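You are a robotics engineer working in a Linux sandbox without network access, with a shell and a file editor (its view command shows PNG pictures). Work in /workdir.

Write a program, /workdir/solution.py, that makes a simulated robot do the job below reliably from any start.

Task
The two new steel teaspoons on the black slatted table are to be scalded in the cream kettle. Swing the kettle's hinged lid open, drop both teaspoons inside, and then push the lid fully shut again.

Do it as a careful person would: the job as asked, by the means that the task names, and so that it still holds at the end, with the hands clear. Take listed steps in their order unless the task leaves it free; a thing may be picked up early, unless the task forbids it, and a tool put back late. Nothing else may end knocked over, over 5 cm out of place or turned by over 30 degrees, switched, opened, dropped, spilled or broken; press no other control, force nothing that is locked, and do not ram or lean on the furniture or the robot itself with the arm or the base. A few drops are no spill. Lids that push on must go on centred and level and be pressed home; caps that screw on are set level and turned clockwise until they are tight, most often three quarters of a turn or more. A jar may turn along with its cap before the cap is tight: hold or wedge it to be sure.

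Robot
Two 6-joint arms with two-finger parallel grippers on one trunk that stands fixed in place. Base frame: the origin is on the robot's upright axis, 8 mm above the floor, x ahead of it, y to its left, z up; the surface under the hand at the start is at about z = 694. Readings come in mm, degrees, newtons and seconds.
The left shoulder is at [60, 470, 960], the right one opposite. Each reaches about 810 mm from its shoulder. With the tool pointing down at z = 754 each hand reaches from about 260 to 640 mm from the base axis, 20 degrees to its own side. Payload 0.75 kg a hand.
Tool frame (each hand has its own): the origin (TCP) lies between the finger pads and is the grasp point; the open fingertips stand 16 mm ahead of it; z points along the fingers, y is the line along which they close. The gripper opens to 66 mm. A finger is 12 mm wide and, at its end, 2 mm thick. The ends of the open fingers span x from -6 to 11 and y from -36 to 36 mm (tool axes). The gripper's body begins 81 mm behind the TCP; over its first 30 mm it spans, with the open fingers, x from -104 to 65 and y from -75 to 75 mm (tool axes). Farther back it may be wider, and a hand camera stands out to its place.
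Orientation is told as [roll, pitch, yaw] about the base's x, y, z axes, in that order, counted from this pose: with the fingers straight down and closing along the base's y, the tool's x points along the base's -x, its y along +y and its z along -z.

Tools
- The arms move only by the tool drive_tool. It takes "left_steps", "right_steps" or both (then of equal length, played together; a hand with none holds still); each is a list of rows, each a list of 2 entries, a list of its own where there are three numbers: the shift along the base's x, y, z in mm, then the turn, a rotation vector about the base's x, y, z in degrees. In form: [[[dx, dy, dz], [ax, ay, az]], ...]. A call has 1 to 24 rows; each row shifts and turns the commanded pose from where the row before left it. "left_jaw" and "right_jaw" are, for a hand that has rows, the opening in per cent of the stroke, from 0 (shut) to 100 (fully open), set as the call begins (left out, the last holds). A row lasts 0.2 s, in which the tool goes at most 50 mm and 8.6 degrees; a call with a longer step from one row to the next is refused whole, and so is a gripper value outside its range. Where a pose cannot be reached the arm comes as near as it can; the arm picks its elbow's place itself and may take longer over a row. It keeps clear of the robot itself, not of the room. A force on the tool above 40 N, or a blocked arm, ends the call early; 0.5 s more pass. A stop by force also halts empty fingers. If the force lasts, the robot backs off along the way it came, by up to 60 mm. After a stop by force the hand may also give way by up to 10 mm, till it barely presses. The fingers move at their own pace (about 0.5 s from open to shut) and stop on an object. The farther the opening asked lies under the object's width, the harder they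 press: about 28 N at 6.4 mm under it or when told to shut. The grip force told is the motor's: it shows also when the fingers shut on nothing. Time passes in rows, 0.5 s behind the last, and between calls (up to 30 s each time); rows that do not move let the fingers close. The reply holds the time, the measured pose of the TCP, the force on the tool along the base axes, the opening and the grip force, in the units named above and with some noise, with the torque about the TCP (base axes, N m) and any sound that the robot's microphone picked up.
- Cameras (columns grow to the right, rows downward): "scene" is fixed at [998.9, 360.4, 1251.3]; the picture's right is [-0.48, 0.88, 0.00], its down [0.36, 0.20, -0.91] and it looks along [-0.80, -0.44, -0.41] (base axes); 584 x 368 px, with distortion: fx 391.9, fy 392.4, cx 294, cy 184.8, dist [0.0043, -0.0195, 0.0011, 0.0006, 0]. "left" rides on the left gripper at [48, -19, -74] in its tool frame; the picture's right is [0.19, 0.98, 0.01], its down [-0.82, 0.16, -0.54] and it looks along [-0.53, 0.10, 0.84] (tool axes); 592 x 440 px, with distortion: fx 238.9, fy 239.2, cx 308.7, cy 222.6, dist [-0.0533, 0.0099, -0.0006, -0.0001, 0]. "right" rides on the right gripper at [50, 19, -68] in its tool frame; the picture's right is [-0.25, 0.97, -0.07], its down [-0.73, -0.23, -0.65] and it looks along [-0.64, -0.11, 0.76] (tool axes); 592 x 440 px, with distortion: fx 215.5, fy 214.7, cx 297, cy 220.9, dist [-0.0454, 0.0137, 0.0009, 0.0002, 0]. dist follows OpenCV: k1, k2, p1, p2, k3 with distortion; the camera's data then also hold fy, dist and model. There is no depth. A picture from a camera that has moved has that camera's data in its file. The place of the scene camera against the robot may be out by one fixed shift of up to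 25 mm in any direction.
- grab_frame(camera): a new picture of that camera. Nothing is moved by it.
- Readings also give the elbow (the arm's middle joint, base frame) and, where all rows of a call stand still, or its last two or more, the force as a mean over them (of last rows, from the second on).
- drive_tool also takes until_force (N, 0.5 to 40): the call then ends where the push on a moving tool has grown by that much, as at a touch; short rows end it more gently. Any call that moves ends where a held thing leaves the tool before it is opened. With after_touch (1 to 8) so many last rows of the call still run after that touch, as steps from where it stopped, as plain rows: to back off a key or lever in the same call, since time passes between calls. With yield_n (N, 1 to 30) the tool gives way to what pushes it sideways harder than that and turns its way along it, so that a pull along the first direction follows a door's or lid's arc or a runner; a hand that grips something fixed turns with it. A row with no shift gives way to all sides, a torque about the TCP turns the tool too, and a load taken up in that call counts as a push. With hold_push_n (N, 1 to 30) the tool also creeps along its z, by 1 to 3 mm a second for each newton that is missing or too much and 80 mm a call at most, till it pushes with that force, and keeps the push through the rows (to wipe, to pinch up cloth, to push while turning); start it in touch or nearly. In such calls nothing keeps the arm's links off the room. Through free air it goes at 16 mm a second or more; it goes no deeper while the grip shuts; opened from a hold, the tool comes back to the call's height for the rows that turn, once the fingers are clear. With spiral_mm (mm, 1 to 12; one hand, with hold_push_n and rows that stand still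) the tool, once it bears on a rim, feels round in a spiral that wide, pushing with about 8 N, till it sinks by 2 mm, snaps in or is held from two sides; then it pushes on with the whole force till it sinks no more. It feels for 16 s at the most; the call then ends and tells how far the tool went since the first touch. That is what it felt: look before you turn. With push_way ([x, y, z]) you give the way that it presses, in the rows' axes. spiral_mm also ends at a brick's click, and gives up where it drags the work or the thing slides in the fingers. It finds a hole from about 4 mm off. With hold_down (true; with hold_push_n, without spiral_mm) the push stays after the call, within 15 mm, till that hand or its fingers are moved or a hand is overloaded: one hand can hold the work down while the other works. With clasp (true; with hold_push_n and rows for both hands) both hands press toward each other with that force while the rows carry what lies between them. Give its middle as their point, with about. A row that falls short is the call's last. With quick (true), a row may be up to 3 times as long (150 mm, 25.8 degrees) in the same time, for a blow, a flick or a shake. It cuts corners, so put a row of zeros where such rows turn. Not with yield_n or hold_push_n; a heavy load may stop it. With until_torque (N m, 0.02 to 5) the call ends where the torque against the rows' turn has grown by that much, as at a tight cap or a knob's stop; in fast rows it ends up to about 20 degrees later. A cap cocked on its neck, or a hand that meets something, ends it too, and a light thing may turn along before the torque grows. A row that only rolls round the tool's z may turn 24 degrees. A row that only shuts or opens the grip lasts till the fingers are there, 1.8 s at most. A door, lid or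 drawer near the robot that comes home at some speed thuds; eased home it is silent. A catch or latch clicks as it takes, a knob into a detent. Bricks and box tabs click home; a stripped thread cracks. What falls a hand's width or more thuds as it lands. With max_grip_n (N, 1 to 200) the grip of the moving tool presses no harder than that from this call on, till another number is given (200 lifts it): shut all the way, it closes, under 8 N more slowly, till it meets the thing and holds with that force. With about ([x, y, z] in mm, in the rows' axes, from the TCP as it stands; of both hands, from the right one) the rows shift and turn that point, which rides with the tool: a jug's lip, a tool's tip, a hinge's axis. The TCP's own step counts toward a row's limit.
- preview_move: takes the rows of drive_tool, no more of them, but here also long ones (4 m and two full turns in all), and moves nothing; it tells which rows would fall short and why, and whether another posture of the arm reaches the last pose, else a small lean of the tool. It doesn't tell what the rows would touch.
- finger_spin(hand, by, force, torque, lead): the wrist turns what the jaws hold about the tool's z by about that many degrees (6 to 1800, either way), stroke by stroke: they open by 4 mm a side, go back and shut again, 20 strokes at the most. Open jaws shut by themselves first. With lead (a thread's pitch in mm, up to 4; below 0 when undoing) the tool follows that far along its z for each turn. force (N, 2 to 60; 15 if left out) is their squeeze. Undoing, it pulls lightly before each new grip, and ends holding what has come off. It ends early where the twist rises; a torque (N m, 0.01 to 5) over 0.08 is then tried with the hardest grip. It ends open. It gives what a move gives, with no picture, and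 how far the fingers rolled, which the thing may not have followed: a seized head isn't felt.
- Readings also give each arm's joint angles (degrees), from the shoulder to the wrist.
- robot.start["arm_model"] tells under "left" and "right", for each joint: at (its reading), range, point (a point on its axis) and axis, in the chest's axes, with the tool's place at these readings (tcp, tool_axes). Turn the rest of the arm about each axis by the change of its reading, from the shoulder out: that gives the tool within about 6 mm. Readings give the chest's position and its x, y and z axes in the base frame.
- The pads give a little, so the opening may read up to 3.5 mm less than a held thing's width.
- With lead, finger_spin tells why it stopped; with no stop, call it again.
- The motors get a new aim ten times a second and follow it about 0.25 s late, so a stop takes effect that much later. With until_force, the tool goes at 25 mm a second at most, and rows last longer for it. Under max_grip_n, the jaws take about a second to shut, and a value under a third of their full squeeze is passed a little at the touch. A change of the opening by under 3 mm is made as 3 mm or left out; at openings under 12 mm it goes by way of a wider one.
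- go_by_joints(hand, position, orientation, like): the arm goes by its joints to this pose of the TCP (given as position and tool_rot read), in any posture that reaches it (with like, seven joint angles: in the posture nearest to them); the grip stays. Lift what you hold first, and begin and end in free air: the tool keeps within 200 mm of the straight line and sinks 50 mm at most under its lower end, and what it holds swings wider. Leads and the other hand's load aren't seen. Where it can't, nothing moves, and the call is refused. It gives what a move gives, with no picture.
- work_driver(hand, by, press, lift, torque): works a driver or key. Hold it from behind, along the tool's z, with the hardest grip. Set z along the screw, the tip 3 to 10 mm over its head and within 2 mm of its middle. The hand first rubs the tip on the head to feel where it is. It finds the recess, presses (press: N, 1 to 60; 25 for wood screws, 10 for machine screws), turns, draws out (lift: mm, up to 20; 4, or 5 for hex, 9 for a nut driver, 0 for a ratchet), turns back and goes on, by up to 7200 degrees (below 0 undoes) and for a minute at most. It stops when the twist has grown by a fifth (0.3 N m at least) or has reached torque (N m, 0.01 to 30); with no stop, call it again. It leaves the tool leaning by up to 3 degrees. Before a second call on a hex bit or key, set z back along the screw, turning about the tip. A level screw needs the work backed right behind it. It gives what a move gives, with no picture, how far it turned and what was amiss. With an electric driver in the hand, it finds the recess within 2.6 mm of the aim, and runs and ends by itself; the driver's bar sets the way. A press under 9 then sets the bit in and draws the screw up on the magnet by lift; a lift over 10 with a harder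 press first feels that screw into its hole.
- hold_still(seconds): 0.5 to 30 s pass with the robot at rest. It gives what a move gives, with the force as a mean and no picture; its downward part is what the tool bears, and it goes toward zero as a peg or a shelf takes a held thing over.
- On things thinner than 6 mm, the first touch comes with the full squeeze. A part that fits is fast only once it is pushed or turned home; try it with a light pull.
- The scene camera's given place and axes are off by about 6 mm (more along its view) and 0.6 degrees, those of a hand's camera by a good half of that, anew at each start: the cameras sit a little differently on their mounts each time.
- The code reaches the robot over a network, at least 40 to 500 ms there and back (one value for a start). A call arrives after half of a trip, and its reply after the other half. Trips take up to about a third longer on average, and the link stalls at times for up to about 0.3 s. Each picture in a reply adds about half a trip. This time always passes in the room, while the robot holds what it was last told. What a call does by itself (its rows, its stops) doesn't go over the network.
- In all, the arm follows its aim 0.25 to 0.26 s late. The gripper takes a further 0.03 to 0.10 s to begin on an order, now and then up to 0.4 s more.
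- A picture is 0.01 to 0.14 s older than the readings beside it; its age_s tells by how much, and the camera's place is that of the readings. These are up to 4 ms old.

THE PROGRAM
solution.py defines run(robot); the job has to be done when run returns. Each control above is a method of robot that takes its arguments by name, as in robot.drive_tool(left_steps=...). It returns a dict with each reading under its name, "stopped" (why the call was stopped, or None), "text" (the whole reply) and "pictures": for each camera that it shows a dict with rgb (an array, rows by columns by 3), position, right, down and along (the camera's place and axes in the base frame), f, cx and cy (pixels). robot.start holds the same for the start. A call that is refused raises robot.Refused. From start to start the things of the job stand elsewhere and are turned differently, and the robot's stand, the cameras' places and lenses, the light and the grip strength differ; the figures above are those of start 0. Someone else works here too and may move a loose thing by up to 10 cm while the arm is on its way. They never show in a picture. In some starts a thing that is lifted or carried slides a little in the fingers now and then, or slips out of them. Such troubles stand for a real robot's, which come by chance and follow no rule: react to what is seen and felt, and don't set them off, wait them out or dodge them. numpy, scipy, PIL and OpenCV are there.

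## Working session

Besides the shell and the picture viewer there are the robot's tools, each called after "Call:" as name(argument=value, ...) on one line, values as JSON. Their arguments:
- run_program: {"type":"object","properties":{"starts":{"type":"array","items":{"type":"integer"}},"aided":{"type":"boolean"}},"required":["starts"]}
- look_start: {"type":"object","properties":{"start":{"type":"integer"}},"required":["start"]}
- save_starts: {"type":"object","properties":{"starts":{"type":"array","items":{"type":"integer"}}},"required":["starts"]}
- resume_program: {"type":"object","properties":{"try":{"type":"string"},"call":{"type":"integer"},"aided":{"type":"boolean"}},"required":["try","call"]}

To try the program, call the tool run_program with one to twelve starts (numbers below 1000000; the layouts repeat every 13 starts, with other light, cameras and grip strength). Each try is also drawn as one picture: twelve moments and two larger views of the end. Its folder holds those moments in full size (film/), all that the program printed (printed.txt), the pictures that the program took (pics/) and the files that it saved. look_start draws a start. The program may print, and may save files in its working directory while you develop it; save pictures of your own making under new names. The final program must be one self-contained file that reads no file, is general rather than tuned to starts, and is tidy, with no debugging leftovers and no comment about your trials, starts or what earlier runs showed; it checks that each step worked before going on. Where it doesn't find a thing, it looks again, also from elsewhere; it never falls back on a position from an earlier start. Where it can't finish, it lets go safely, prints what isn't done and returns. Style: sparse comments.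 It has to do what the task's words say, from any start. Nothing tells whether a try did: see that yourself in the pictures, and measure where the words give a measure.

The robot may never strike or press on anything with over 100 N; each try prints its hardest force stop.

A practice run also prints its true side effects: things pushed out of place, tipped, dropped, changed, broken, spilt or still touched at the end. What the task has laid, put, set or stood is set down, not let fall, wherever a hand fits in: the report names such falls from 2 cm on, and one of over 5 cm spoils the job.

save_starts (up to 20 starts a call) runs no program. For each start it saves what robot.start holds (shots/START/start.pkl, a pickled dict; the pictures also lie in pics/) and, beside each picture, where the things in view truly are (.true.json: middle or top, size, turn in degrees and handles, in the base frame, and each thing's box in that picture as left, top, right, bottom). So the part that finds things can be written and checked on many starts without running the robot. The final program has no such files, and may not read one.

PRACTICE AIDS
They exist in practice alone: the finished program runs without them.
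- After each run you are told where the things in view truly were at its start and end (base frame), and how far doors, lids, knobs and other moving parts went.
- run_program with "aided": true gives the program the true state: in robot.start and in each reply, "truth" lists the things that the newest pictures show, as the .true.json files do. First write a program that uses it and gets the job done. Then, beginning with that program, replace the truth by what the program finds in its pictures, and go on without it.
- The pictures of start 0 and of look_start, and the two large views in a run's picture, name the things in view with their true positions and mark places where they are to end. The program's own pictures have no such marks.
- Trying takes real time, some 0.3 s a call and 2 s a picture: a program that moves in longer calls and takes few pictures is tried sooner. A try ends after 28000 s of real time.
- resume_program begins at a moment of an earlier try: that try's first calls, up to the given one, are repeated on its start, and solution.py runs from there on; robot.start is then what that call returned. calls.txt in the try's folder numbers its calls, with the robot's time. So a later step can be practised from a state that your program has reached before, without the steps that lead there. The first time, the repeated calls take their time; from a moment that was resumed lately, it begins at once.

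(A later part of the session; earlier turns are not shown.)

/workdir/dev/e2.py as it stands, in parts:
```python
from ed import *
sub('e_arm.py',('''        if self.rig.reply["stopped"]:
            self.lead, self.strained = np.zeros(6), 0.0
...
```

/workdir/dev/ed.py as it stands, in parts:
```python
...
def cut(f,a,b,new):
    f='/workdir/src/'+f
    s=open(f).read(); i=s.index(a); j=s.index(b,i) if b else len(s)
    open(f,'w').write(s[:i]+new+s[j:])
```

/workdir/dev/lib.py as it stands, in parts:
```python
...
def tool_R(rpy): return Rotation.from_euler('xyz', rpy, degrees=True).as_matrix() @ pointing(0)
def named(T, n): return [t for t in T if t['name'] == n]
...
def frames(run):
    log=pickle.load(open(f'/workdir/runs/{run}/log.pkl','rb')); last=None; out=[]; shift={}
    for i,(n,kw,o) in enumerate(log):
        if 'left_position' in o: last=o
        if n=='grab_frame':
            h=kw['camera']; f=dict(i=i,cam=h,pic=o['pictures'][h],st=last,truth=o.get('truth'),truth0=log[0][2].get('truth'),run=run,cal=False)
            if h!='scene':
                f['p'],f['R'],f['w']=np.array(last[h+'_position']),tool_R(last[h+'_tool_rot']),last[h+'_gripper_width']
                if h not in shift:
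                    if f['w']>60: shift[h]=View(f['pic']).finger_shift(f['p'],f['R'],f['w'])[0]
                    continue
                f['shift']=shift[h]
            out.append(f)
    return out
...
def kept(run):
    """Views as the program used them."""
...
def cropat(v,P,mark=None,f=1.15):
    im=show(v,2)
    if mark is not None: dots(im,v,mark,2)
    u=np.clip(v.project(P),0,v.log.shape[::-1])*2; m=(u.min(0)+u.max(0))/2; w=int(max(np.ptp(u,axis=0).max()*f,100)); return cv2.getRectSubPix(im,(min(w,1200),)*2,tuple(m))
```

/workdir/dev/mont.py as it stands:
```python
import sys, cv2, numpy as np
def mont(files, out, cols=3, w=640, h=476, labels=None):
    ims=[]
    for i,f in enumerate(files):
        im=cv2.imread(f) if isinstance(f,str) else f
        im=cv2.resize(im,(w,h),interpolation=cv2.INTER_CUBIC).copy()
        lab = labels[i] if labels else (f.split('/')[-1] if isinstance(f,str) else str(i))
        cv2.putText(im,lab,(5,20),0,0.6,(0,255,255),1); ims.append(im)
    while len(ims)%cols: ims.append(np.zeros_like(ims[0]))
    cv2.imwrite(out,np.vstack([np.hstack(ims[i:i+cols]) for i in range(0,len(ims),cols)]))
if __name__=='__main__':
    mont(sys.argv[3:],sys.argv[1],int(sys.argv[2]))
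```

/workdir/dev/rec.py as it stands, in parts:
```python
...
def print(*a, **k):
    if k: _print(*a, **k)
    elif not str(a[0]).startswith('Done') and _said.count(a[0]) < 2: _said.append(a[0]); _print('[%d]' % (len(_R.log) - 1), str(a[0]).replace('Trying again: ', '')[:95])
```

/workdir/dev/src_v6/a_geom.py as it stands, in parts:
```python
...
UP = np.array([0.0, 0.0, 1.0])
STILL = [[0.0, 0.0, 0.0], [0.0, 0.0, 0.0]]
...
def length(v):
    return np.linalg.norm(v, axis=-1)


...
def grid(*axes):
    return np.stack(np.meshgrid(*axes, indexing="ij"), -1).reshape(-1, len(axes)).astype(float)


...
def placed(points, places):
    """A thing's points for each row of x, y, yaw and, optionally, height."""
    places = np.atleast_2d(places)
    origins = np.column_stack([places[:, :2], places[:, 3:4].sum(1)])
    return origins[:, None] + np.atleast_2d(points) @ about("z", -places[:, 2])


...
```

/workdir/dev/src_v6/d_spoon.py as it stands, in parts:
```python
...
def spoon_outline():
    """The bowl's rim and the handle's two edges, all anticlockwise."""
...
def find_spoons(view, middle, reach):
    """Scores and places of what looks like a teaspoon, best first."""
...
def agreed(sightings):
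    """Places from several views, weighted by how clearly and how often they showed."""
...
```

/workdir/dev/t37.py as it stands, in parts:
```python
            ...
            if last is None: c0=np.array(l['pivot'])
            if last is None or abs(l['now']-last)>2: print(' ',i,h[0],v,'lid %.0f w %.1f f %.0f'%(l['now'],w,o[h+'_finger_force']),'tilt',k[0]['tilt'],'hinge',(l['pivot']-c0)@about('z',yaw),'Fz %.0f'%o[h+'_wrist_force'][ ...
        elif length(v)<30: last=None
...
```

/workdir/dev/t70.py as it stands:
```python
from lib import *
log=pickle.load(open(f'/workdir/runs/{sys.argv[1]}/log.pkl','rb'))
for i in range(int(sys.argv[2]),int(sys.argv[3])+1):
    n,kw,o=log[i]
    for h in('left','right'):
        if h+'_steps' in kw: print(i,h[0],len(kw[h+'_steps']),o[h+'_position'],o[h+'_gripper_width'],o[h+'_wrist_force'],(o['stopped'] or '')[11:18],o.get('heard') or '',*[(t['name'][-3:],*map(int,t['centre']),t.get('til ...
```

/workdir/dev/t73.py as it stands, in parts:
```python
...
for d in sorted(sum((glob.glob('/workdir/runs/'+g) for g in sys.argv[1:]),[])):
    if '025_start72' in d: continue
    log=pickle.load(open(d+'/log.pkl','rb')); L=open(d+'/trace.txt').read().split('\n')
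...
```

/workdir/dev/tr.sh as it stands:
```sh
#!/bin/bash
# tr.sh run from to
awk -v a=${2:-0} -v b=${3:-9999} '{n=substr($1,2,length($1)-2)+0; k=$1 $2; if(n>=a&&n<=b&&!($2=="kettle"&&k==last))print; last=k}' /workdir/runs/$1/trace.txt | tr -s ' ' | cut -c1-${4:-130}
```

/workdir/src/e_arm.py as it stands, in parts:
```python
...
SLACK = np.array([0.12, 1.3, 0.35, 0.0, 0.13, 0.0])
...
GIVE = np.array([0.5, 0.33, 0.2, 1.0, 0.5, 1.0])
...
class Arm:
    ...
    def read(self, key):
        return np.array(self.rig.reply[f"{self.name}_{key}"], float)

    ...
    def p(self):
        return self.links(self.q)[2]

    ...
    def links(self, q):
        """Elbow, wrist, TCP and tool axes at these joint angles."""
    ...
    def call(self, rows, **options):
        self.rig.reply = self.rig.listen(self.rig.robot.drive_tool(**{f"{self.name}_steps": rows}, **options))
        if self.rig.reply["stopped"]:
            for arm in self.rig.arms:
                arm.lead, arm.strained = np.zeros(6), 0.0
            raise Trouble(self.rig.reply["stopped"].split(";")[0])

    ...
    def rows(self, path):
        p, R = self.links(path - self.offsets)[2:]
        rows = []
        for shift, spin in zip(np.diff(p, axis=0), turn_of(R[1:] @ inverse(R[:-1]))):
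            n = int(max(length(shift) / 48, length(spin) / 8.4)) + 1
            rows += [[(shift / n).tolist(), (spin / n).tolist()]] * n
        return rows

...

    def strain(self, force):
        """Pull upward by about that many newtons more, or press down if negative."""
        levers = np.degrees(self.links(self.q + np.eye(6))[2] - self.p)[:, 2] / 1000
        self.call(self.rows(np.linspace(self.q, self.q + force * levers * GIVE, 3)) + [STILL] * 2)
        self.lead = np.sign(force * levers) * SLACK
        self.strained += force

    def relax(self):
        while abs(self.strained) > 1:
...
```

```bash
cd /workdir/dev && cat > e5.py <<'E'
from ed import *
cut('e_arm.py','    def strain(self, force):','        self.strained += force','''    def strain(self, force):
        """Pull upward by about that many newtons more, or press down if negative, giving way to the sides."""
        sideways = self.read("wrist_force") * [1, 1, 0]
        pull = force * UP + 0.3 * sideways * (1 - 10 / max(length(sideways), 10))
        torques = np.degrees(self.links(self.q + np.eye(6))[2] - self.p) @ pull / 1000
        self.call(self.rows(np.linspace(self.q, self.q + torques * GIVE, 3)) + [STILL] * 2)
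        self.lead = np.sign(torques) * SLACK
''')
E
python e5.py; ./mk.sh dev/dbg.py; python style.py; cat > t79.py <<'E'
from lib import *
A=[]
for d in sorted(sum((glob.glob('/workdir/runs/'+g) for g in sys.argv[1:]),[])):
    log=pickle.load(open(d+'/log.pkl','rb')); S=[0];M=[0]
    for n,kw,o in log:
        for h in('left','right'):
            if h+'_steps' in kw and h+'_jaw' not in kw:
                r=np.array(kw[h+'_steps']); (S if len(r)==4 and not r[2].any() else M).append(40 if 'force' in (o['stopped'] or '') else length(o[h+'_wrist_force']))
    s=int(d.split('start')[1]); A.append((s%13,s,max(S),max(M)))
for l in range(13): print(l,*['%d:%.0f/%.0f'%a[1:] for a in A if a[0]==l])
E
python t79.py '026_*' '03[2-5]_*'
```

```text
unused ['run']
0 78:21/26 91:38/30 104:24/26 117:30/26
1 79:23/30 92:33/29 105:19/27 118:40/31
2 80:31/29 1042:26/29 93:19/29 106:25/31 119:31/32
3 81:23/24 1030:32/24 1056:30/23 16:23/24 94:21/25 107:27/24 120:0/24
4 82:24/31 1005:22/30 1057:31/28 95:22/31 108:26/31 121:26/29
5 83:35/29 1032:35/27 1045:24/28 109:22/29 122:25/29
6 84:0/26 84:25/26 97:25/28 110:24/26 123:19/26
7 72:25/26 85:27/31 111:21/29
8 86:34/31 112:27/35
9 74:24/25 1062:24/25 87:23/26 100:22/28 113:22/26
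10 75:31/28 88:28/28 101:23/29 114:27/33
11 76:27/32 1038:25/28 89:33/32 102:40/31 115:34/33
12 77:25/28 1052:19/26 90:28/27 103:25/27 116:27/27
```

Call:
run_program(starts=[118,120,121,102,124,125,126,127,128,129,130,131], aided=true)

```text
start 118: the program ran to its end; ended at 564 s after 244 calls; force stops 0; side effects: none; picture: runs/036_start118/film.png
truly, at the start (base frame, mm): kettle lid middle [367.0, -168.0, 901.0], turned to -0.0 degrees (shut 0.0, open 82.0); teaspoon middle [359.0, 71.0, 709.0], turned -68.0 degrees; kettle middle [391.0, -154.0, 800.0], turned 32.0 degrees; teaspoon middle [365.0, 280.0, 709.0], turned -1.0 degrees; kettle switch middle [462.0, -223.0, 724.0], turned to -0.0 degrees (shut 0.0, open 14.0)
truly, at the end (base frame, mm): kettle lid middle [363.0, -166.0, 901.0], turned to -0.0 degrees (shut 0.0, open 82.0); kettle middle [388.0, -153.0, 800.0], turned 29.0 degrees; paper cup middle [494.0, -580.0, 758.0], turned -51.0 degrees
truly, parts that move: kettle lid turns from 0 (shut) to 82 (open) degrees: -0 at the start, -0 to 82 on the way, -0 at the end; kettle switch turns from 0 (shut) to 14 (open) degrees: -0 at the start, -0 to -0 on the way, 0 at the end

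start 120: the program ran to its end; ended at 1038 s after 379 calls; force stops 0; side effects: teaspoon on the floor; picture: runs/036_start120/film.png
truly, at the start (base frame, mm): kettle lid middle [485.0, -35.0, 905.0], turned to -0.0 degrees (shut 0.0, open 82.0); teaspoon middle [382.0, 188.0, 713.0], turned -56.0 degrees; kettle middle [478.0, -62.0, 804.0], turned -104.0 degrees; teaspoon middle [306.0, 234.0, 713.0], turned -86.0 degrees; paper cup middle [571.0, -572.0, 762.0], turned -92.0 degrees; kettle switch middle [378.0, -62.0, 728.0], turned to -0.0 degrees (shut 0.0, open 14.0)
truly, at the end (base frame, mm): kettle lid middle [478.0, -71.0, 962.0], turned to 81.8 degrees (shut 0.0, open 82.0); teaspoon middle [509.0, -7.0, 775.0], turned 164.0 degrees; kettle middle [482.0, -50.0, 804.0], turned -101.0 degrees; paper cup middle [571.0, -572.0, 762.0], turned -92.0 degrees
truly, parts that move: kettle lid turns from 0 (shut) to 82 (open) degrees: -0 at the start, -0 to 82 on the way, 81.8 at the end; kettle switch turns from 0 (shut) to 14 (open) degrees: -0 at the start, -0 to -0 on the way, 0 at the end
[113] stopped in row 5 (left hand): the held thing left the tool
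[163] stopped in row 5 (left hand): the held thing left the tool
[183] stopped in row 11 (left hand): the held thing left the tool
[221] a teaspoon is not found
[254] a teaspoon is not found
[371] Giving up: a teaspoon is not found. Not done: drop both teaspoons in, push the lid shut.

start 121: the program ran to its end; ended at 568 s after 243 calls; force stops 0; side effects: none; picture: runs/036_start121/film.png
truly, at the start (base frame, mm): kettle lid middle [496.0, -257.0, 897.0], turned to -0.0 degrees (shut 0.0, open 82.0); teaspoon middle [365.0, 91.0, 705.0], turned -18.0 degrees; kettle middle [493.0, -229.0, 796.0], turned 97.0 degrees; teaspoon middle [452.0, 241.0, 705.0], turned 119.0 degrees; kettle switch middle [586.0, -193.0, 720.0], turned to -0.0 degrees (shut 0.0, open 14.0); burnt milk pan middle [592.0, -596.0, 748.0], turned -45.0 degrees; oil dish middle [647.0, -314.0, 721.0], turned -63.0 degrees
truly, at the end (base frame, mm): kettle lid middle [498.0, -265.0, 897.0], turned to -0.0 degrees (shut 0.0, open 82.0); kettle middle [495.0, -237.0, 796.0], turned 97.0 degrees; paper cup middle [391.0, -663.0, 754.0], turned -108.0 degrees
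truly, parts that move: kettle lid turns from 0 (shut) to 82 (open) degrees: -0 at the start, -0 to 82 on the way, -0 at the end; kettle switch turns from 0 (shut) to 14 (open) degrees: -0 at the start, -0 to -0 on the way, 0 at the end

start 102: the program ran to its end; ended at 517 s after 222 calls; force stops 0; side effects: none; picture: runs/036_start102/film.png
truly, at the start (base frame, mm): kettle lid middle [418.0, -245.0, 896.0], turned to -0.0 degrees (shut 0.0, open 82.0); teaspoon middle [388.0, 4.0, 705.0], turned 156.0 degrees; kettle middle [390.0, -247.0, 796.0], turned -176.0 degrees; teaspoon middle [508.0, 23.0, 705.0], turned -98.0 degrees; kettle switch middle [360.0, -152.0, 720.0], turned to -0.0 degrees (shut 0.0, open 14.0)
truly, at the end (base frame, mm): kettle lid middle [412.0, -241.0, 896.0], turned to -0.0 degrees (shut 0.0, open 82.0); kettle middle [384.0, -245.0, 796.0], turned -169.0 degrees; teaspoon middle [422.0, -247.0, 720.0], turned 27.0 degrees; paper cup middle [465.0, -685.0, 754.0], turned -73.0 degrees
truly, parts that move: kettle lid turns from 0 (shut) to 82 (open) degrees: -0 at the start, -0 to 82 on the way, -0 at the end; kettle switch turns from 0 (shut) to 14 (open) degrees: -0 at the start, -0 to -0 on the way, 0 at the end

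start 124: the program ran to its end; ended at 548 s after 225 calls; force stops 0; side effects: none; picture: runs/036_start124/film.png
truly, at the start (base frame, mm): kettle lid middle [401.0, -64.0, 897.0], turned to -0.0 degrees (shut 0.0, open 82.0); teaspoon middle [297.0, 100.0, 706.0], turned -11.0 degrees; kettle middle [375.0, -54.0, 796.0], turned 160.0 degrees; teaspoon middle [419.0, 200.0, 706.0], turned -106.0 degrees; kettle switch middle [385.0, 45.0, 720.0], turned to -0.0 degrees (shut 0.0, open 14.0)
truly, at the end (base frame, mm): kettle lid middle [400.0, -66.0, 897.0], turned to -0.0 degrees (shut 0.0, open 82.0); kettle middle [374.0, -55.0, 796.0], turned 158.0 degrees; teaspoon middle [392.0, -67.0, 720.0], turned 86.0 degrees; paper cup middle [379.0, -671.0, 755.0], turned -67.0 degrees
truly, parts that move: kettle lid turns from 0 (shut) to 82 (open) degrees: -0 at the start, -0 to 82 on the way, -0 at the end; kettle switch turns from 0 (shut) to 14 (open) degrees: -0 at the start, -0 to -0 on the way, 0 at the end
[141] the fingers missed the teaspoon

start 125: the program ran to its end; ended at 631 s after 251 calls; force stops 0; side effects: none; picture: runs/036_start125/film.png
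truly, at the start (base frame, mm): kettle lid middle [544.0, -94.0, 895.0], turned to -0.0 degrees (shut 0.0, open 82.0); teaspoon middle [391.0, 62.0, 703.0], turned -35.0 degrees; kettle middle [530.0, -118.0, 794.0], turned -118.0 degrees; teaspoon middle [431.0, 274.0, 703.0], turned 73.0 degrees; paper cup middle [490.0, -551.0, 752.0], turned -88.0 degrees
truly, at the end (base frame, mm): kettle lid middle [541.0, -91.0, 895.0], turned to -0.0 degrees (shut 0.0, open 82.0); kettle middle [529.0, -116.0, 794.0], turned -115.0 degrees; paper cup middle [490.0, -551.0, 752.0], turned -88.0 degrees
truly, parts that move: kettle lid turns from 0 (shut) to 82 (open) degrees: -0 at the start, -0 to 82 on the way, -0 at the end; kettle switch turns from 0 (shut) to 14 (open) degrees: -0 at the start, -0 to -0 on the way, 0 at the end

start 126: the program ran to its end; ended at 525 s after 202 calls; force stops 0; side effects: none; picture: runs/036_start126/film.png
truly, at the start (base frame, mm): kettle lid middle [354.0, -170.0, 897.0], turned to -0.0 degrees (shut 0.0, open 82.0); teaspoon middle [399.0, 3.0, 705.0], turned 18.0 degrees; kettle middle [380.0, -179.0, 796.0], turned -18.0 degrees; teaspoon middle [376.0, 108.0, 705.0], turned -37.0 degrees; kettle switch middle [374.0, -278.0, 720.0], turned to -0.0 degrees (shut 0.0, open 14.0)
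truly, at the end (base frame, mm): kettle lid middle [361.0, -166.0, 897.0], turned to -0.0 degrees (shut 0.0, open 82.0); teaspoon middle [595.0, -83.0, 706.0], turned 64.0 degrees; kettle middle [387.0, -177.0, 796.0], turned -21.0 degrees; paper cup middle [408.0, -679.0, 754.0], turned -45.0 degrees
truly, parts that move: kettle lid turns from 0 (shut) to 82 (open) degrees: -0 at the start, -0 to 81.9 on the way, -0 at the end; kettle switch turns from 0 (shut) to 14 (open) degrees: -0 at the start, -0 to -0 on the way, 0 at the end
[142] stopped in row 4 (right hand): the held thing left the tool

start 127: the program ran to its end; ended at 585 s after 225 calls; force stops 0; side effects: none; picture: runs/036_start127/film.png
truly, at the start (base frame, mm): kettle lid middle [450.0, -201.0, 909.0], turned to -0.0 degrees (shut 0.0, open 82.0); teaspoon middle [370.0, 98.0, 717.0], turned 104.0 degrees; kettle middle [454.0, -174.0, 808.0], turned 82.0 degrees; teaspoon middle [421.0, 276.0, 717.0], turned -101.0 degrees; kettle switch middle [553.0, -163.0, 732.0], turned to -0.0 degrees (shut 0.0, open 14.0)
truly, at the end (base frame, mm): kettle lid middle [445.0, -196.0, 909.0], turned to -0.0 degrees (shut 0.0, open 82.0); kettle middle [451.0, -169.0, 808.0], turned 79.0 degrees; paper cup middle [471.0, -645.0, 766.0], turned -94.0 degrees
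truly, parts that move: kettle lid turns from 0 (shut) to 82 (open) degrees: -0 at the start, -0 to 82 on the way, -0 at the end; kettle switch turns from 0 (shut) to 14 (open) degrees: -0 at the start, -0 to -0 on the way, 0 at the end

start 128: the program ran to its end; ended at 625 s after 240 calls; force stops 0; side effects: none; picture: runs/036_start128/film.png
truly, at the start (base frame, mm): kettle lid middle [418.0, -246.0, 894.0], turned to -0.0 degrees (shut 0.0, open 82.0); teaspoon middle [388.0, 4.0, 702.0], turned 156.0 degrees; kettle middle [390.0, -247.0, 793.0], turned -176.0 degrees; teaspoon middle [508.0, 23.0, 702.0], turned -98.0 degrees
truly, at the end (base frame, mm): kettle lid middle [412.0, -244.0, 894.0], turned to -0.0 degrees (shut 0.0, open 82.0); kettle middle [384.0, -246.0, 793.0], turned -175.0 degrees; teaspoon middle [431.0, -212.0, 779.0], turned -129.0 degrees; paper cup middle [464.0, -686.0, 752.0], turned -74.0 degrees
truly, parts that move: kettle lid turns from 0 (shut) to 82 (open) degrees: -0 at the start, -0 to 82 on the way, -0 at the end; kettle switch turns from 0 (shut) to 14 (open) degrees: -0 at the start, -0 to -0 on the way, 0 at the end
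[132] stopped in row 10 (left hand): the held thing left the tool

start 129: the program ran to its end; ended at 515 s after 198 calls; force stops 0; side effects: none; picture: runs/036_start129/film.png
truly, at the start (base frame, mm): kettle lid middle [409.0, -189.0, 891.0], turned to -0.0 degrees (shut 0.0, open 82.0); teaspoon middle [392.0, 54.0, 699.0], turned -32.0 degrees; kettle middle [409.0, -217.0, 790.0], turned -89.0 degrees; teaspoon middle [353.0, 177.0, 699.0], turned 26.0 degrees; kettle switch middle [313.0, -242.0, 714.0], turned to -0.0 degrees (shut 0.0, open 14.0)
truly, at the end (base frame, mm): kettle lid middle [408.0, -183.0, 891.0], turned to -0.0 degrees (shut 0.0, open 82.0); kettle middle [409.0, -211.0, 790.0], turned -86.0 degrees; paper cup middle [375.0, -591.0, 748.0], turned -105.0 degrees
truly, parts that move: kettle lid turns from 0 (shut) to 82 (open) degrees: -0 at the start, -0 to 81.8 on the way, -0 at the end; kettle switch turns from 0 (shut) to 14 (open) degrees: -0 at the start, -0 to -0 on the way, 0 at the end

start 130: the program ran to its end; ended at 833 s after 292 calls; force stops 0; side effects: none; picture: runs/036_start130/film.png
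truly, at the start (base frame, mm): kettle lid middle [456.0, -113.0, 893.0], turned to -0.0 degrees (shut 0.0, open 82.0); teaspoon middle [457.0, 121.0, 701.0], turned 3.0 degrees; kettle middle [441.0, -90.0, 792.0], turned 123.0 degrees; teaspoon middle [328.0, 269.0, 701.0], turned 35.0 degrees; paper cup middle [473.0, -597.0, 751.0], turned -87.0 degrees
truly, at the end (base frame, mm): kettle lid middle [453.0, -115.0, 893.0], turned to -0.0 degrees (shut 0.0, open 82.0); kettle middle [440.0, -90.0, 792.0], turned 119.0 degrees; paper cup middle [473.0, -597.0, 751.0], turned -87.0 degrees
truly, parts that move: kettle lid turns from 0 (shut) to 82 (open) degrees: -0 at the start, -0 to 82 on the way, -0 at the end; kettle switch turns from 0 (shut) to 14 (open) degrees: -0 at the start, -0 to -0 on the way, 0 at the end
[159] stopped in row 9 (left hand): the held thing left the tool
[178] stopped in row 9 (left hand): the held thing left the tool
[198] stopped in row 6 (left hand): the held thing left the tool

start 131: the program ran to its end; ended at 499 s after 199 calls; force stops 0; side effects: none; picture: runs/036_start131/film.png
truly, at the start (base frame, mm): kettle lid middle [367.0, -168.0, 896.0], turned to -0.0 degrees (shut 0.0, open 82.0); teaspoon middle [359.0, 71.0, 704.0], turned -68.0 degrees; kettle middle [391.0, -154.0, 795.0], turned 32.0 degrees; teaspoon middle [365.0, 280.0, 704.0], turned -1.0 degrees
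truly, at the end (base frame, mm): kettle lid middle [361.0, -121.0, 896.0], turned to -0.0 degrees (shut 0.0, open 82.0); kettle middle [384.0, -106.0, 795.0], turned 33.0 degrees; paper cup middle [494.0, -580.0, 753.0], turned -51.0 degrees
truly, parts that move: kettle lid turns from 0 (shut) to 82 (open) degrees: -0 at the start, -0 to 82 on the way, -0 at the end; kettle switch turns from 0 (shut) to 14 (open) degrees: -0 at the start, -0 to -0 on the way, 0 at the end
[49] the kettle has moved
```

```bash
cd /workdir/dev; python ver.py '036_*' | cut -c1-150; python t79.py '036_*' | tr '\n' ';'; echo; grep -E "> (pick|deliver|lay_down)" ../runs/036_start120/trace.txt | tr -s ' '; python t70.py 036_start120 111 114 | cut -c1-170; python t70.py 036_start120 161 164| cut -c1-170; python t70.py 036_start120 179 185| cut -c1-170
```

```text
036_start102 tilt 3 F 30 in 2 last outside 163 of 223 140:thud 140:drop(5.6) 164:thud 164:drop(1.6) 190:click
036_start118 tilt 3 F 29 in 2 last outside 173 of 245 148:thud 148:drop(5.9) 174:thud 174:drop(5.5) 210:click
036_start120 tilt 3 F 24 in 1 last outside 376 of 380 147:thud 147:drop(1.6) 183:thud
036_start121 tilt 2 F 29 in 2 last outside 170 of 244 141:thud 141:drop(5.6) 171:thud 171:drop(5.6) 210:click
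036_start124 tilt 1 F 29 in 1 last outside 184 of 226 118:thud 118:drop(5.6) 185:thud 185:drop(5.2) 212:click
036_start125 tilt 1 F 33 in 2 last outside 163 of 252 141:thud 141:drop(5.8) 164:drop(5.5) 220:click
036_start126 tilt 2 F 27 in 1 last outside 202 of 203 125:thud 125:drop(5.9) 142:thud, thud 189:click
036_start127 tilt 2 F 31 in 2 last outside 165 of 226 142:thud 142:drop(5.6) 166:thud 166:drop(5.9) 194:click
036_start128 tilt 3 F 33 in 2 last outside 183 of 241 159:thud 159:drop(1.7) 184:thud 184:drop(6.3) 211:click
036_start129 tilt 5 F 30 in 1 last outside 153 of 199 130:thud 130:drop(6.0) 154:thud 154:drop(5.8) 180:click
036_start130 tilt 2 F 32 in 2 last outside 232 of 293 141:thud 141:drop(5.8) 233:thud 233:drop(1.8) 262:click
036_start131 tilt 2 F 28 in 1 last outside 159 of 200 135:thud 135:drop(5.9) 160:thud 160:drop(5.6) 187:click
0 130:32/29;1 118:29/29 131:26/28;2;3 120:22/24;4 121:24/28;5;6;7 124:24/29;8 125:32/31;9 126:26/25;10 127:31/29;11 102:30/28 128:32/28;12 129:28/26;
[107] > pick left [0. 0. 0. 0.] [384.8 186. -56.8]
[135] > pick left [0. 0. 0. 0.] [382.1 186.5 -59.5]
[141] > deliver left
[156] > pick left [0. 0. 0. 0.] [309.1 232.3 -86.5]
[177] > pick left [0. 0. 0. 0.] [312.3 234.8 -84. ]
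111 l 4 [375.9, 199.1, 727.0] 27.9 [-7.1, 6.0, 6.6]   ('lid', 478, -71, 962, 81.8) ('oon', 382, 188, 713, 0) ('oon', 306, 234, 713, 0)
112 l 4 [377.0, 198.0, 726.6] 5.8 [-11.6, 7.8, 4.7]   ('lid', 478, -71, 962, 81.8) ('oon', 383, 187, 713, 0) ('oon', 306, 234, 713, 0)
113 l 11 [378.2, 197.9, 768.0] 0.0 [-0.4, 0.3, -0.3] row 5 (  ('lid', 478, -71, 962, 81.8) ('oon', 380, 189, 713, 18) ('oon', 306, 234, 713, 0)
114 l 22 [326.0, 535.3, 1132.3] 0.0 [3.8, -1.4, -5.2]   ('lid', 478, -71, 962, 81.8) ('oon', 380, 189, 713, 18) ('oon', 306, 234, 713, 0)
161 l 2 [305.1, 248.2, 725.3] 28.1 [-2.9, 4.0, 3.4]   ('lid', 478, -71, 962, 81.8) ('oon', 509, -7, 775, 132) ('oon', 306, 234, 713, 0)
162 l 4 [304.1, 248.9, 725.1] 5.9 [-2.8, 3.9, 4.0]   ('lid', 478, -71, 962, 81.8) ('oon', 509, -7, 775, 132) ('oon', 304, 234, 713, 1)
163 l 11 [306.8, 247.0, 766.9] 0.0 [-2.1, 0.2, -0.2] row 5 (  ('lid', 478, -71, 962, 81.8) ('oon', 509, -7, 775, 132) ('oon', 308, 237, 713, 13)
164 l 24 [349.4, 513.8, 1101.4] 0.0 [1.8, -0.1, -7.4]   ('lid', 478, -71, 962, 81.8) ('oon', 509, -7, 775, 132) ('oon', 308, 237, 713, 13)
179 l 3 [308.3, 249.2, 765.5] 27.7 [-6.2, 7.3, 6.2]   ('lid', 478, -71, 962, 81.8) ('oon', 509, -7, 775, 132) ('oon', 308, 237, 713, 13)
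180 l 3 [308.9, 249.6, 745.0] 27.7 [-1.6, 2.1, 6.6]   ('lid', 478, -71, 962, 81.8) ('oon', 509, -7, 775, 132) ('oon', 308, 237, 713, 13)
181 l 5 [307.4, 250.5, 726.5] 27.7 [-6.6, 6.4, 7.4]   ('lid', 478, -71, 962, 81.8) ('oon', 509, -7, 775, 132) ('oon', 308, 237, 713, 13)
182 l 4 [307.3, 249.6, 726.3] 5.5 [-6.7, 4.2, 7.6]   ('lid', 478, -71, 962, 81.8) ('oon', 509, -7, 775, 132) ('oon', 307, 237, 713, 12)
183 l 11 [310.7, 250.4, 809.9] 0.0 [3.1, -2.1, 0.2] row 11  thud ('lid', 478, -71, 962, 81.8) ('oon', 509, -7, 775, 132) ('oon', 27, 396, 60, 117)
184 l 24 [336.9, 524.8, 1116.5] 0.0 [1.3, -1.3, -6.9]   ('lid', 478, -71, 962, 81.8) ('oon', 509, -7, 775, 132) ('oon', -38, 569, 11, 18)
185 l 2 [325.7, 535.1, 1129.4] 0.0 [2.4, -1.2, -7.4]   ('lid', 478, -71, 962, 81.8) ('oon', 509, -7, 775, 132) ('oon', -38, 569, 11, 18)
```

```bash
cd /workdir/dev && python t70.py 036_start126 136 144 | cut -c1-170; ./tr.sh 036_start126 130 175 200 | grep -vE "learn|kettle (scene|left|right)"; cat ../runs/036_start126/printed.txt
```

```text
136 r 3 [373.9, -4.1, 760.3] 28.0 [14.0, 19.8, -7.8]   ('lid', 406, -184, 954, 81.9) ('oon', 399, 3, 705, 0) ('oon', 375, -173, 770, 57)
137 r 3 [375.9, -0.7, 736.7] 28.0 [-9.8, -15.2, 6.1]   ('lid', 406, -184, 954, 81.9) ('oon', 399, 3, 705, 0) ('oon', 375, -173, 770, 57)
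138 r 4 [377.1, -1.4, 718.8] 28.0 [-9.7, -15.9, 6.3]   ('lid', 406, -184, 954, 81.9) ('oon', 399, 3, 705, 0) ('oon', 375, -173, 770, 57)
139 r 4 [377.2, 0.5, 719.3] 1.8 [-10.1, -17.5, 5.7]   ('lid', 406, -184, 954, 81.9) ('oon', 399, 3, 709, 86) ('oon', 375, -173, 770, 57)
140 r 11 [377.9, -0.4, 797.1] 1.8 [0.5, 0.0, -9.2]   ('lid', 406, -184, 954, 81.9) ('oon', 399, 2, 786, 87) ('oon', 375, -173, 770, 57)
141 r 24 [329.3, -66.6, 1072.5] 1.4 [6.9, 16.9, 2.1]   ('lid', 406, -184, 954, 81.9) ('oon', 352, -87, 1061, 45) ('oon', 375, -173, 770, 57)
142 r 24 [319.3, -87.8, 1074.6] 0.0 [-0.5, -4.7, -2.8] row 4 ( thud, thud ('lid', 406, -184, 954, 81.9) ('oon', 589, -80, 707, 157) ('oon', 375, -173, 770, 57)
143 r 24 [343.9, -528.9, 1126.3] 0.0 [13.5, 0.5, 7.1]   ('lid', 406, -184, 954, 81.9) ('oon', 595, -83, 706, 176) ('oon', 375, -173, 770, 57)
144 r 2 [332.8, -540.3, 1127.4] 0.0 [12.6, 1.2, 6.4]   ('lid', 406, -184, 954, 81.9) ('oon', 595, -83, 706, 176) ('oon', 375, -173, 770, 57)
[134] spoons right ((0.76 [396.6 2.2 18.5]) (0.49 [432. -55.1 -13.5]) (0.46 [ 425.9 -8.9 -180. ]) (0.32 [ 446. 54.2 -171. ])) [([399.0, 3.0], 18.0), ([375.0, -173.0], 146.0)]
[134] > pick right [180. 10. -10. 0.] [396.6 2.2 18.5]
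[137] settle right off [-0.1 0.4 -0.3] F [ -9.8 -15.2 6.1] w 28.0
[138] settle right off [ 1.1 -0.3 -0.2] F [ -9.7 -15.9 6.3] w 28.0
[140] > deliver right
[142] > stand_back 
[144] > open_lid 
[150] spoons scene ((0.40 [ 376.2 -312.7 142. ]) (0.37 [439.4 -88. 162. ]) (0.37 [299.5 28.9 -84. ]) (0.34 [ 260.9 -412.4 -76.5])) [([595.0, -83.0], 64.0), ([375.0, -173.0], 146.0)]
[153] spoons left ((0.67 [585.8 -95.1 71.2]) (0.58 [ 745.9 213.8 -170.5]) (0.42 [594.6 102.7 2.8]) (0.36 [603.2 158.7 1.8])) [([595.0, -83.0], 64.0), ([375.0, -173.0], 146.0)]
[156] spoons right ((0.78 [589.2 -92.2 67.5]) (0.58 [ 510. -354.2 -183. ]) (0.54 [ 535.9 -406.6 168.8]) (0.51 [ 406.4 -403.3 -178. ])) [([595.0, -83.0], 64.0)]
[159] spoons left ((0.71 [583. -95.7 74. ]) (0.53 [561.8 -7.5 174.2]) (0.48 [ 561.4 -144.8 54.2]) (0.44 [435.5 1.4 -13.8])) [([595.0, -83.0], 64.0)]
[159] survey ([583. -95.7 74. ])
[162] spoons right ((0.62 [590.3 -88.3 64. ]) (0.42 [ 565.9 -125.5 -134. ]) (0.35 [ 538.3 -172.2 165.2]) (0.35 [ 554.7 -175.5 1.2])) [([595.0, -83.0], 64.0)]
[162] > shut_lid 
[166] > reach_knob right [45. 30. 0.]
[170] align right [ 6. 1.5 699.5]
[172] settle right off [ 1.9 0.2 -0.5] F [-21.7 -5.1 -1.3] w 45.1
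[174] align right [ 4. -0.2 699.5]
[175] settle right off [0.3 0.3 0.7] F [23.5 6.2 -2.1] w 45.1
[142] stopped in row 4 (right hand): the held thing left the tool
```

```bash
cd /workdir/dev && cat > t80.py <<'E'
from lib import *
rows=[]
for d in sorted(sum((glob.glob('/workdir/runs/'+g) for g in sys.argv[1:]),[])):
    log=pickle.load(open(d+'/log.pkl','rb')); held=None; n=0; W={'left':66,'right':66}
    for i,(nm,kw,o) in enumerate(log):
        if 'left_position' not in o or not o.get('truth'): continue
        for h in('left','right'):
            w=o[h+'_gripper_width']; P=np.array(o[h+'_position']); S=named(o['truth'],'teaspoon')
            if h+'_steps' in kw:
                if kw.get(h+'_jaw')==0 and 0.5<w<12 and P[2]<800 and S:
                    s=min(S,key=lambda t:length(P-t['centre'])); n+=1; R=tool_R(o[h+'_tool_rot'])
                    held=dict(run=os.path.basename(d).replace('_start','/'),n=n,i=i,h=h,w=w,tilt=s['tilt'],z0=P[2],t0=o['time_s'],others=[t['centre'] for t in S if t is not s],end=None,ff=o[h+'_finger_force'],ws=[w],rel=((np.array(s['centre'])-P)@R)); rows.append(held)
                elif held and held['h']==h and not held['end']:
                    if kw.get(h+'_jaw',0)>20: held['end']='ok'
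                    elif w<0.4:
                        S=[t for t in S if not any(length(np.array(t['centre'])-c)<3 for c in held['others'])]
                        s=min(S,key=lambda t:length((P-t['centre'])[:2])) if S else None
                        held.update(end='slip',calls=i-held['i'],row=(o['stopped'] or '')[15:17],dz=P[2]-held['z0'],fly=length((P-s['centre'])[:2]) if s else -1,t1=s['tilt'] if s else -1)
                    else: held['ws'].append(w)
pickle.dump(rows,open('t80.pkl','wb'))
print(len(rows),'picks',len({r['run'] for r in rows}),'tries; flipped at grip',sum(r['w']<3 for r in rows),'flipped later',sum(r['w']>3 and min(r['ws'])<3 for r in rows))
last=None
for r in rows:
    if r['end']=='slip':
        print(('\n'+r['run']) if r['run']!=last else ' |',f"#{r['n']} w{r['w']:.1f} t{r['tilt']} c{r['calls']}r{r['row'].strip()} z{r['dz']:.0f} f{r['fly']:.0f} t{r['t1']}",end=''); last=r['run']
E
python t80.py '02[1-6]_*' '03[2-6]_*'
```

```text
277 picks 117 tries; flipped at grip 19 flipped later 12

021/28 #1 w6.0 t1 c1r11 z73 f15 t13
021/29 #1 w5.8 t0 c1r6 z43 f8 t0
022/35 #1 w5.5 t0 c1r7 z44 f3 t18 | #2 w5.8 t2 c1r8 z44 f17 t13 | #4 w5.2 t18 c1r11 z73 f75 t5
022/42 #1 w5.7 t1 c1r8 z51 f6 t13
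024/53 #1 w5.7 t0 c1r6 z41 f7 t19 | #2 w5.9 t1 c1r6 z41 f13 t0
024/55 #1 w5.5 t2 c1r6 z47 f3 t13
024/56 #1 w5.7 t0 c1r8 z55 f6 t13
025/62 #2 w6.5 t0 c1r5 z37 f23 t18
025/65 #1 w5.7 t0 c2r5 z164 f99 t18 | #3 w5.3 t17 c1r5 z41 f7 t13
026/78 #1 w5.6 t7 c1r9 z72 f10 t18
026/83 #2 w5.8 t0 c1r5 z38 f10 t5 | #3 w6.0 t5 c1r5 z38 f10 t5
032/1030 #2 w5.7 t1 c1r6 z48 f4 t0
032/1032 #2 w6.0 t1 c1r6 z49 f1 t0
032/1042 #2 w5.8 t2 c1r6 z42 f4 t18
032/1052 #2 w5.8 t2 c1r7 z48 f1 t13 | #3 w5.8 t12 c2r24 z253 f13 t8
033/85 #1 w6.1 t0 c1r10 z76 f25 t13
033/87 #1 w5.7 t0 c1r11 z83 f31 t5
033/89 #2 w5.5 t18 c1r6 z47 f14 t1
033/91 #2 w5.8 t0 c1r6 z49 f4 t5
033/94 #1 w6.0 t1 c2r12 z100 f66 t0 | #3 w5.8 t2 c1r7 z52 f1 t13
033/97 #1 w5.5 t12 c3r15 z290 f20 t13
034/100 #2 w5.8 t16 c2r16 z145 f88 t177 | #3 w6.1 t173 c1r6 z44 f18 t176
034/104 #2 w5.8 t7 c1r10 z74 f14 t0
034/109 #1 w5.8 t2 c1r5 z40 f6 t13
035/121 #1 w5.8 t0 c1r5 z38 f4 t5
036/120 #1 w5.8 t0 c1r5 z41 f9 t18 | #3 w5.9 t1 c1r5 z42 f10 t13 | #4 w5.5 t12 c1r11 z84 f319 t117
036/126 #2 w1.8 t86 c3r4 z355 f270 t157
036/128 #1 w1.7 t76 c1r10 z73 f30 t176
036/130 #2 w5.5 t1 c1r9 z68 f12 t18 | #3 w5.3 t16 c1r9 z71 f18 t18 | #4 w5.3 t18 c1r6 z50 f6 t13
```

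```bash
cd /workdir/dev && cat > t81.py <<'E'
from lib import *
ims=[];L=[]
for run in sys.argv[1:]:
    for v in kept(run):
        if v.kind!='spoons' or v.cam=='scene': continue
        for t in named(v.truth,'teaspoon'):
            if t['tilt']>150 and t['centre'][2]<722 and (v.k is None or length(np.array(t['centre'][:2])-v.k[:2])>70):
                F=find_spoons(v,*v.args); f=[x for x in F if length(x[1][:2]-t['centre'][:2])<30]
                P=np.array([*t['centre'][:2],0])+grid([-70,70],[-70,70],[0])
                ims.append(cropat(v,P,placed(np.vstack(spoon_outline())[::2],f[0][1])[0] if f else None,1.0)); L.append('%s %.2f'%(v.name,f[0][0] if f else 0)); print(v.name,t['centre'],t['yaw'],t['tilt'],t['size'],f[:1])
mont(ims,'m1.png',5,300,300,L)
E
python t81.py 036_start126 036_start128 034_start100
```

```text
036/126.153 [595.0, -83.0, 706.0] 64.0 176 [140.0, 29.0, 14.0] [(np.float64(0.6669275156123897), array([585.84, -95.09,  71.25]))]
036/126.156 [595.0, -83.0, 706.0] 64.0 176 [140.0, 29.0, 14.0] [(np.float64(0.7750256324705677), array([589.21, -92.19,  67.5 ]))]
036/126.159 [595.0, -83.0, 706.0] 64.0 176 [140.0, 29.0, 14.0] [(np.float64(0.7136018123747645), array([583. , -95.7,  74. ]))]
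036/126.162 [595.0, -83.0, 706.0] 64.0 176 [140.0, 29.0, 14.0] [(np.float64(0.6176101568409337), array([590.29, -88.27,  64.  ]))]
036/128.141 [482.0, 61.0, 703.0] -106.0 176 [140.0, 29.0, 14.0] [(np.float64(0.7943712680301299), array([ 480.57,   68.1 , -107.75]))]
036/128.145 [482.0, 61.0, 703.0] -106.0 176 [140.0, 29.0, 14.0] [(np.float64(0.8614929909974953), array([ 478.55,   68.48, -106.  ]))]
036/128.169 [482.0, 61.0, 703.0] -106.0 176 [140.0, 29.0, 14.0] [(np.float64(0.7038539397076193), array([ 483.92,   72.57, -108.25]))]
034/100.199 [316.0, -26.0, 707.0] -37.0 176 [140.0, 29.0, 14.0] []
034/100.201 [316.0, -26.0, 707.0] -37.0 176 [140.0, 29.0, 14.0] [(np.float64(0.8562519396937733), array([304.81, -21.67, -34.25]))]
034/100.205 [316.0, -26.0, 707.0] -37.0 176 [140.0, 29.0, 14.0] [(np.float64(0.7861889209503735), array([307.74, -22.67, -39.25]))]
034/100.222 [315.0, -23.0, 707.0] -31.0 176 [140.0, 29.0, 14.0] [(np.float64(0.9110174298935905), array([302.64, -18.78, -29.5 ]))]
034/100.224 [315.0, -23.0, 707.0] -31.0 176 [140.0, 29.0, 14.0] [(np.float64(0.827406094859882), array([298.62, -19.82, -32.25]))]
```

View /workdir/dev/m1.png

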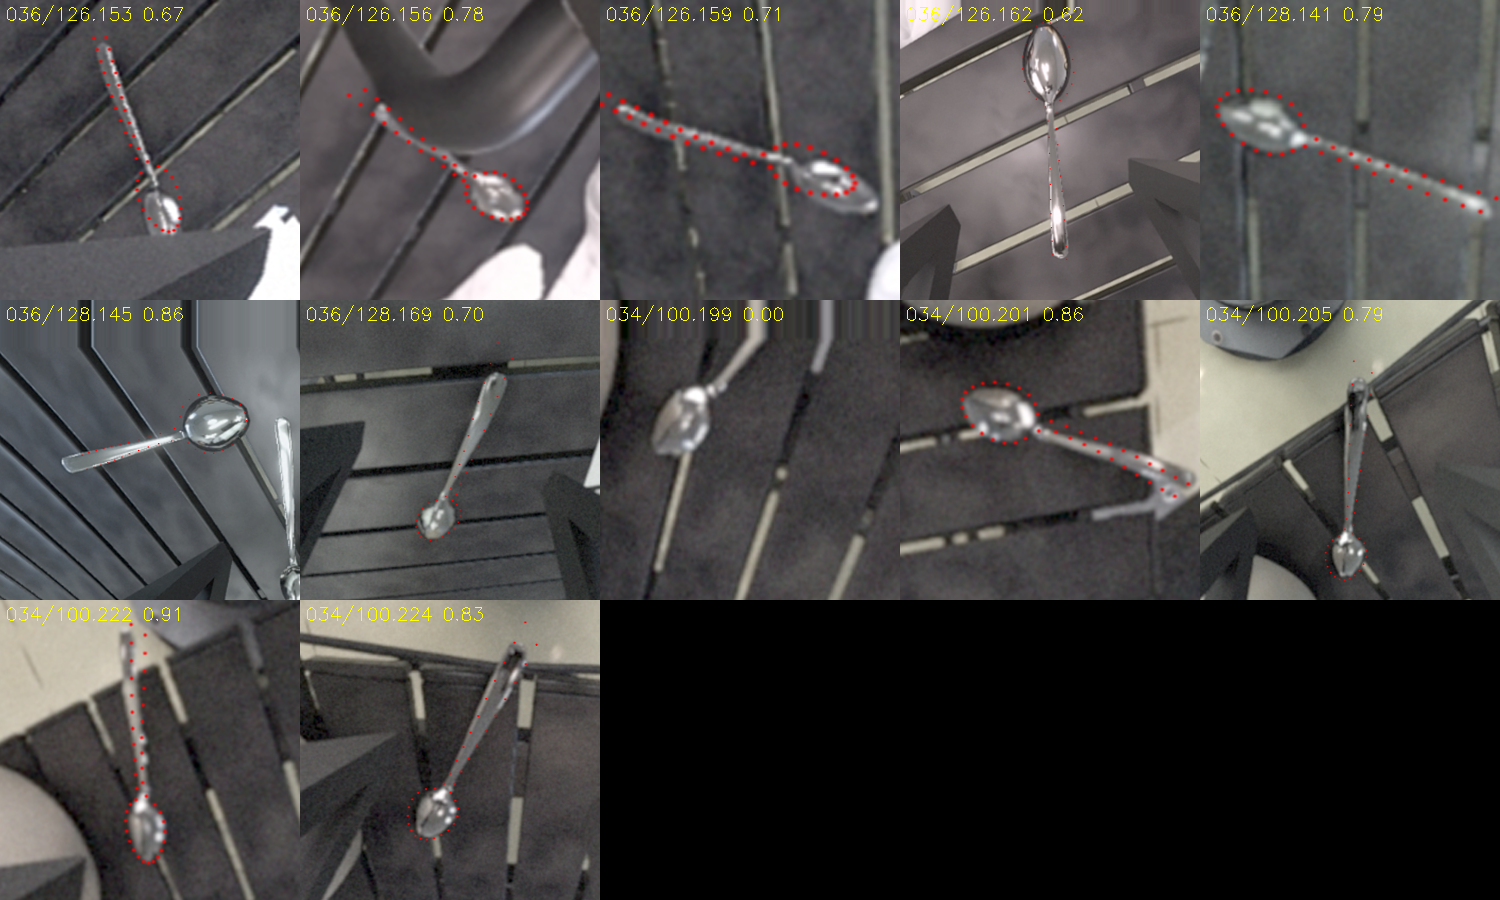

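```bash
cd /workdir/dev && cat > t82.py <<'E'
from lib import *
import re
num=r'-?\d+\.?\d*'
for d in sorted(sum((glob.glob('/workdir/runs/'+g) for g in sys.argv[1:]),[])):
    if '025_start72' in d: continue
    L=open(d+'/trace.txt').read().split('\n'); seen=None; log=pickle.load(open(d+'/log.pkl','rb'))
    for l in L:
        if ' spoons ' in l:
            head=l[:l.rindex(') [')+1] if ') [' in l else l
            F=[(float(a),np.array([float(x) for x in b.split()])) for a,b in re.findall(r'\((%s) \[([^\]]*)\]\)'%num,l)]
            F=[f for f in F if f[0]>.5 and f[1][0]<640]; i=int(l[1:].split(']')[0])
            T=[t['centre'][:2] for k in range(max(i-8,0),i+1) for t in named(log[k][2].get('truth') or [],'teaspoon')]
            if 'spoons scene' in l: seen=[F]
            elif seen is not None: seen.append(F)
            else:
                tr=[f[0] for f in F if any(length(f[1][:2]-t)<30 for t in T)]; fa=[f[0] for f in F if f[0] not in tr]
                if not tr or max(tr)<.72 or max(fa,default=0)>.62: print(os.path.basename(d),i,'close true',tr,'false',fa)
        if ' survey ' in l and seen:
            R=agreed(seen[::-1]); fa=[(round(w,2),p) for w,p in R if not any(length(p[:2]-t)<40 for t in T)]
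            if fa and fa[0][0]>.3: print(os.path.basename(d),i,'survey',len(seen),'false',fa[0])
            seen=None
E
python t82.py '02[1-6]_*' '03[2-6]_*'
```

```text
021_start27 128 close true [0.95] false [0.64]
021_start35 108 close true [1.08] false [0.64, 0.56]
021_start35 132 close true [] false [0.63, 0.56, 0.56]
021_start35 141 close true [0.65] false []
021_start35 157 close true [0.65] false []
021_start35 173 close true [0.63] false []
021_start35 198 close true [0.63] false []
022_start42 157 close true [] false []
024_start54 126 close true [1.22] false [0.64, 0.63]
024_start55 202 close true [] false []
024_start55 205 close true [] false []
024_start55 209 close true [] false []
024_start55 213 close true [] false [0.58]
024_start55 216 close true [] false [0.55]
024_start55 219 close true [] false []
024_start55 223 close true [] false [0.57, 0.55, 0.54]
026_start74 111 close true [1.11] false [0.65, 0.61, 0.52]
032_start1030 133 close true [0.71] false [0.53]
032_start84 101 close true [1.21, 0.76] false [0.64, 0.59]
032_start84 126 close true [0.63] false [0.52, 0.51]
033_start87 113 close true [1.07] false [0.68, 0.57]
033_start93 151 close true [1.16] false [0.63, 0.57]
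033_start97 162 close true [] false [0.56, 0.51]
034_start106 151 close true [1.1] false [0.63]
035_start115 159 close true [] false []
035_start118 234 close true [1.11] false [0.63, 0.56]
036_start120 221 close true [] false [0.51]
036_start120 254 close true [] false [0.54]
036_start120 291 close true [] false [0.53]
036_start120 328 close true [] false [0.54]
036_start120 366 close true [] false []
036_start120 371 close true [] false [0.57]
036_start126 162 close true [0.62] false []
036_start128 169 close true [0.7] false []
```

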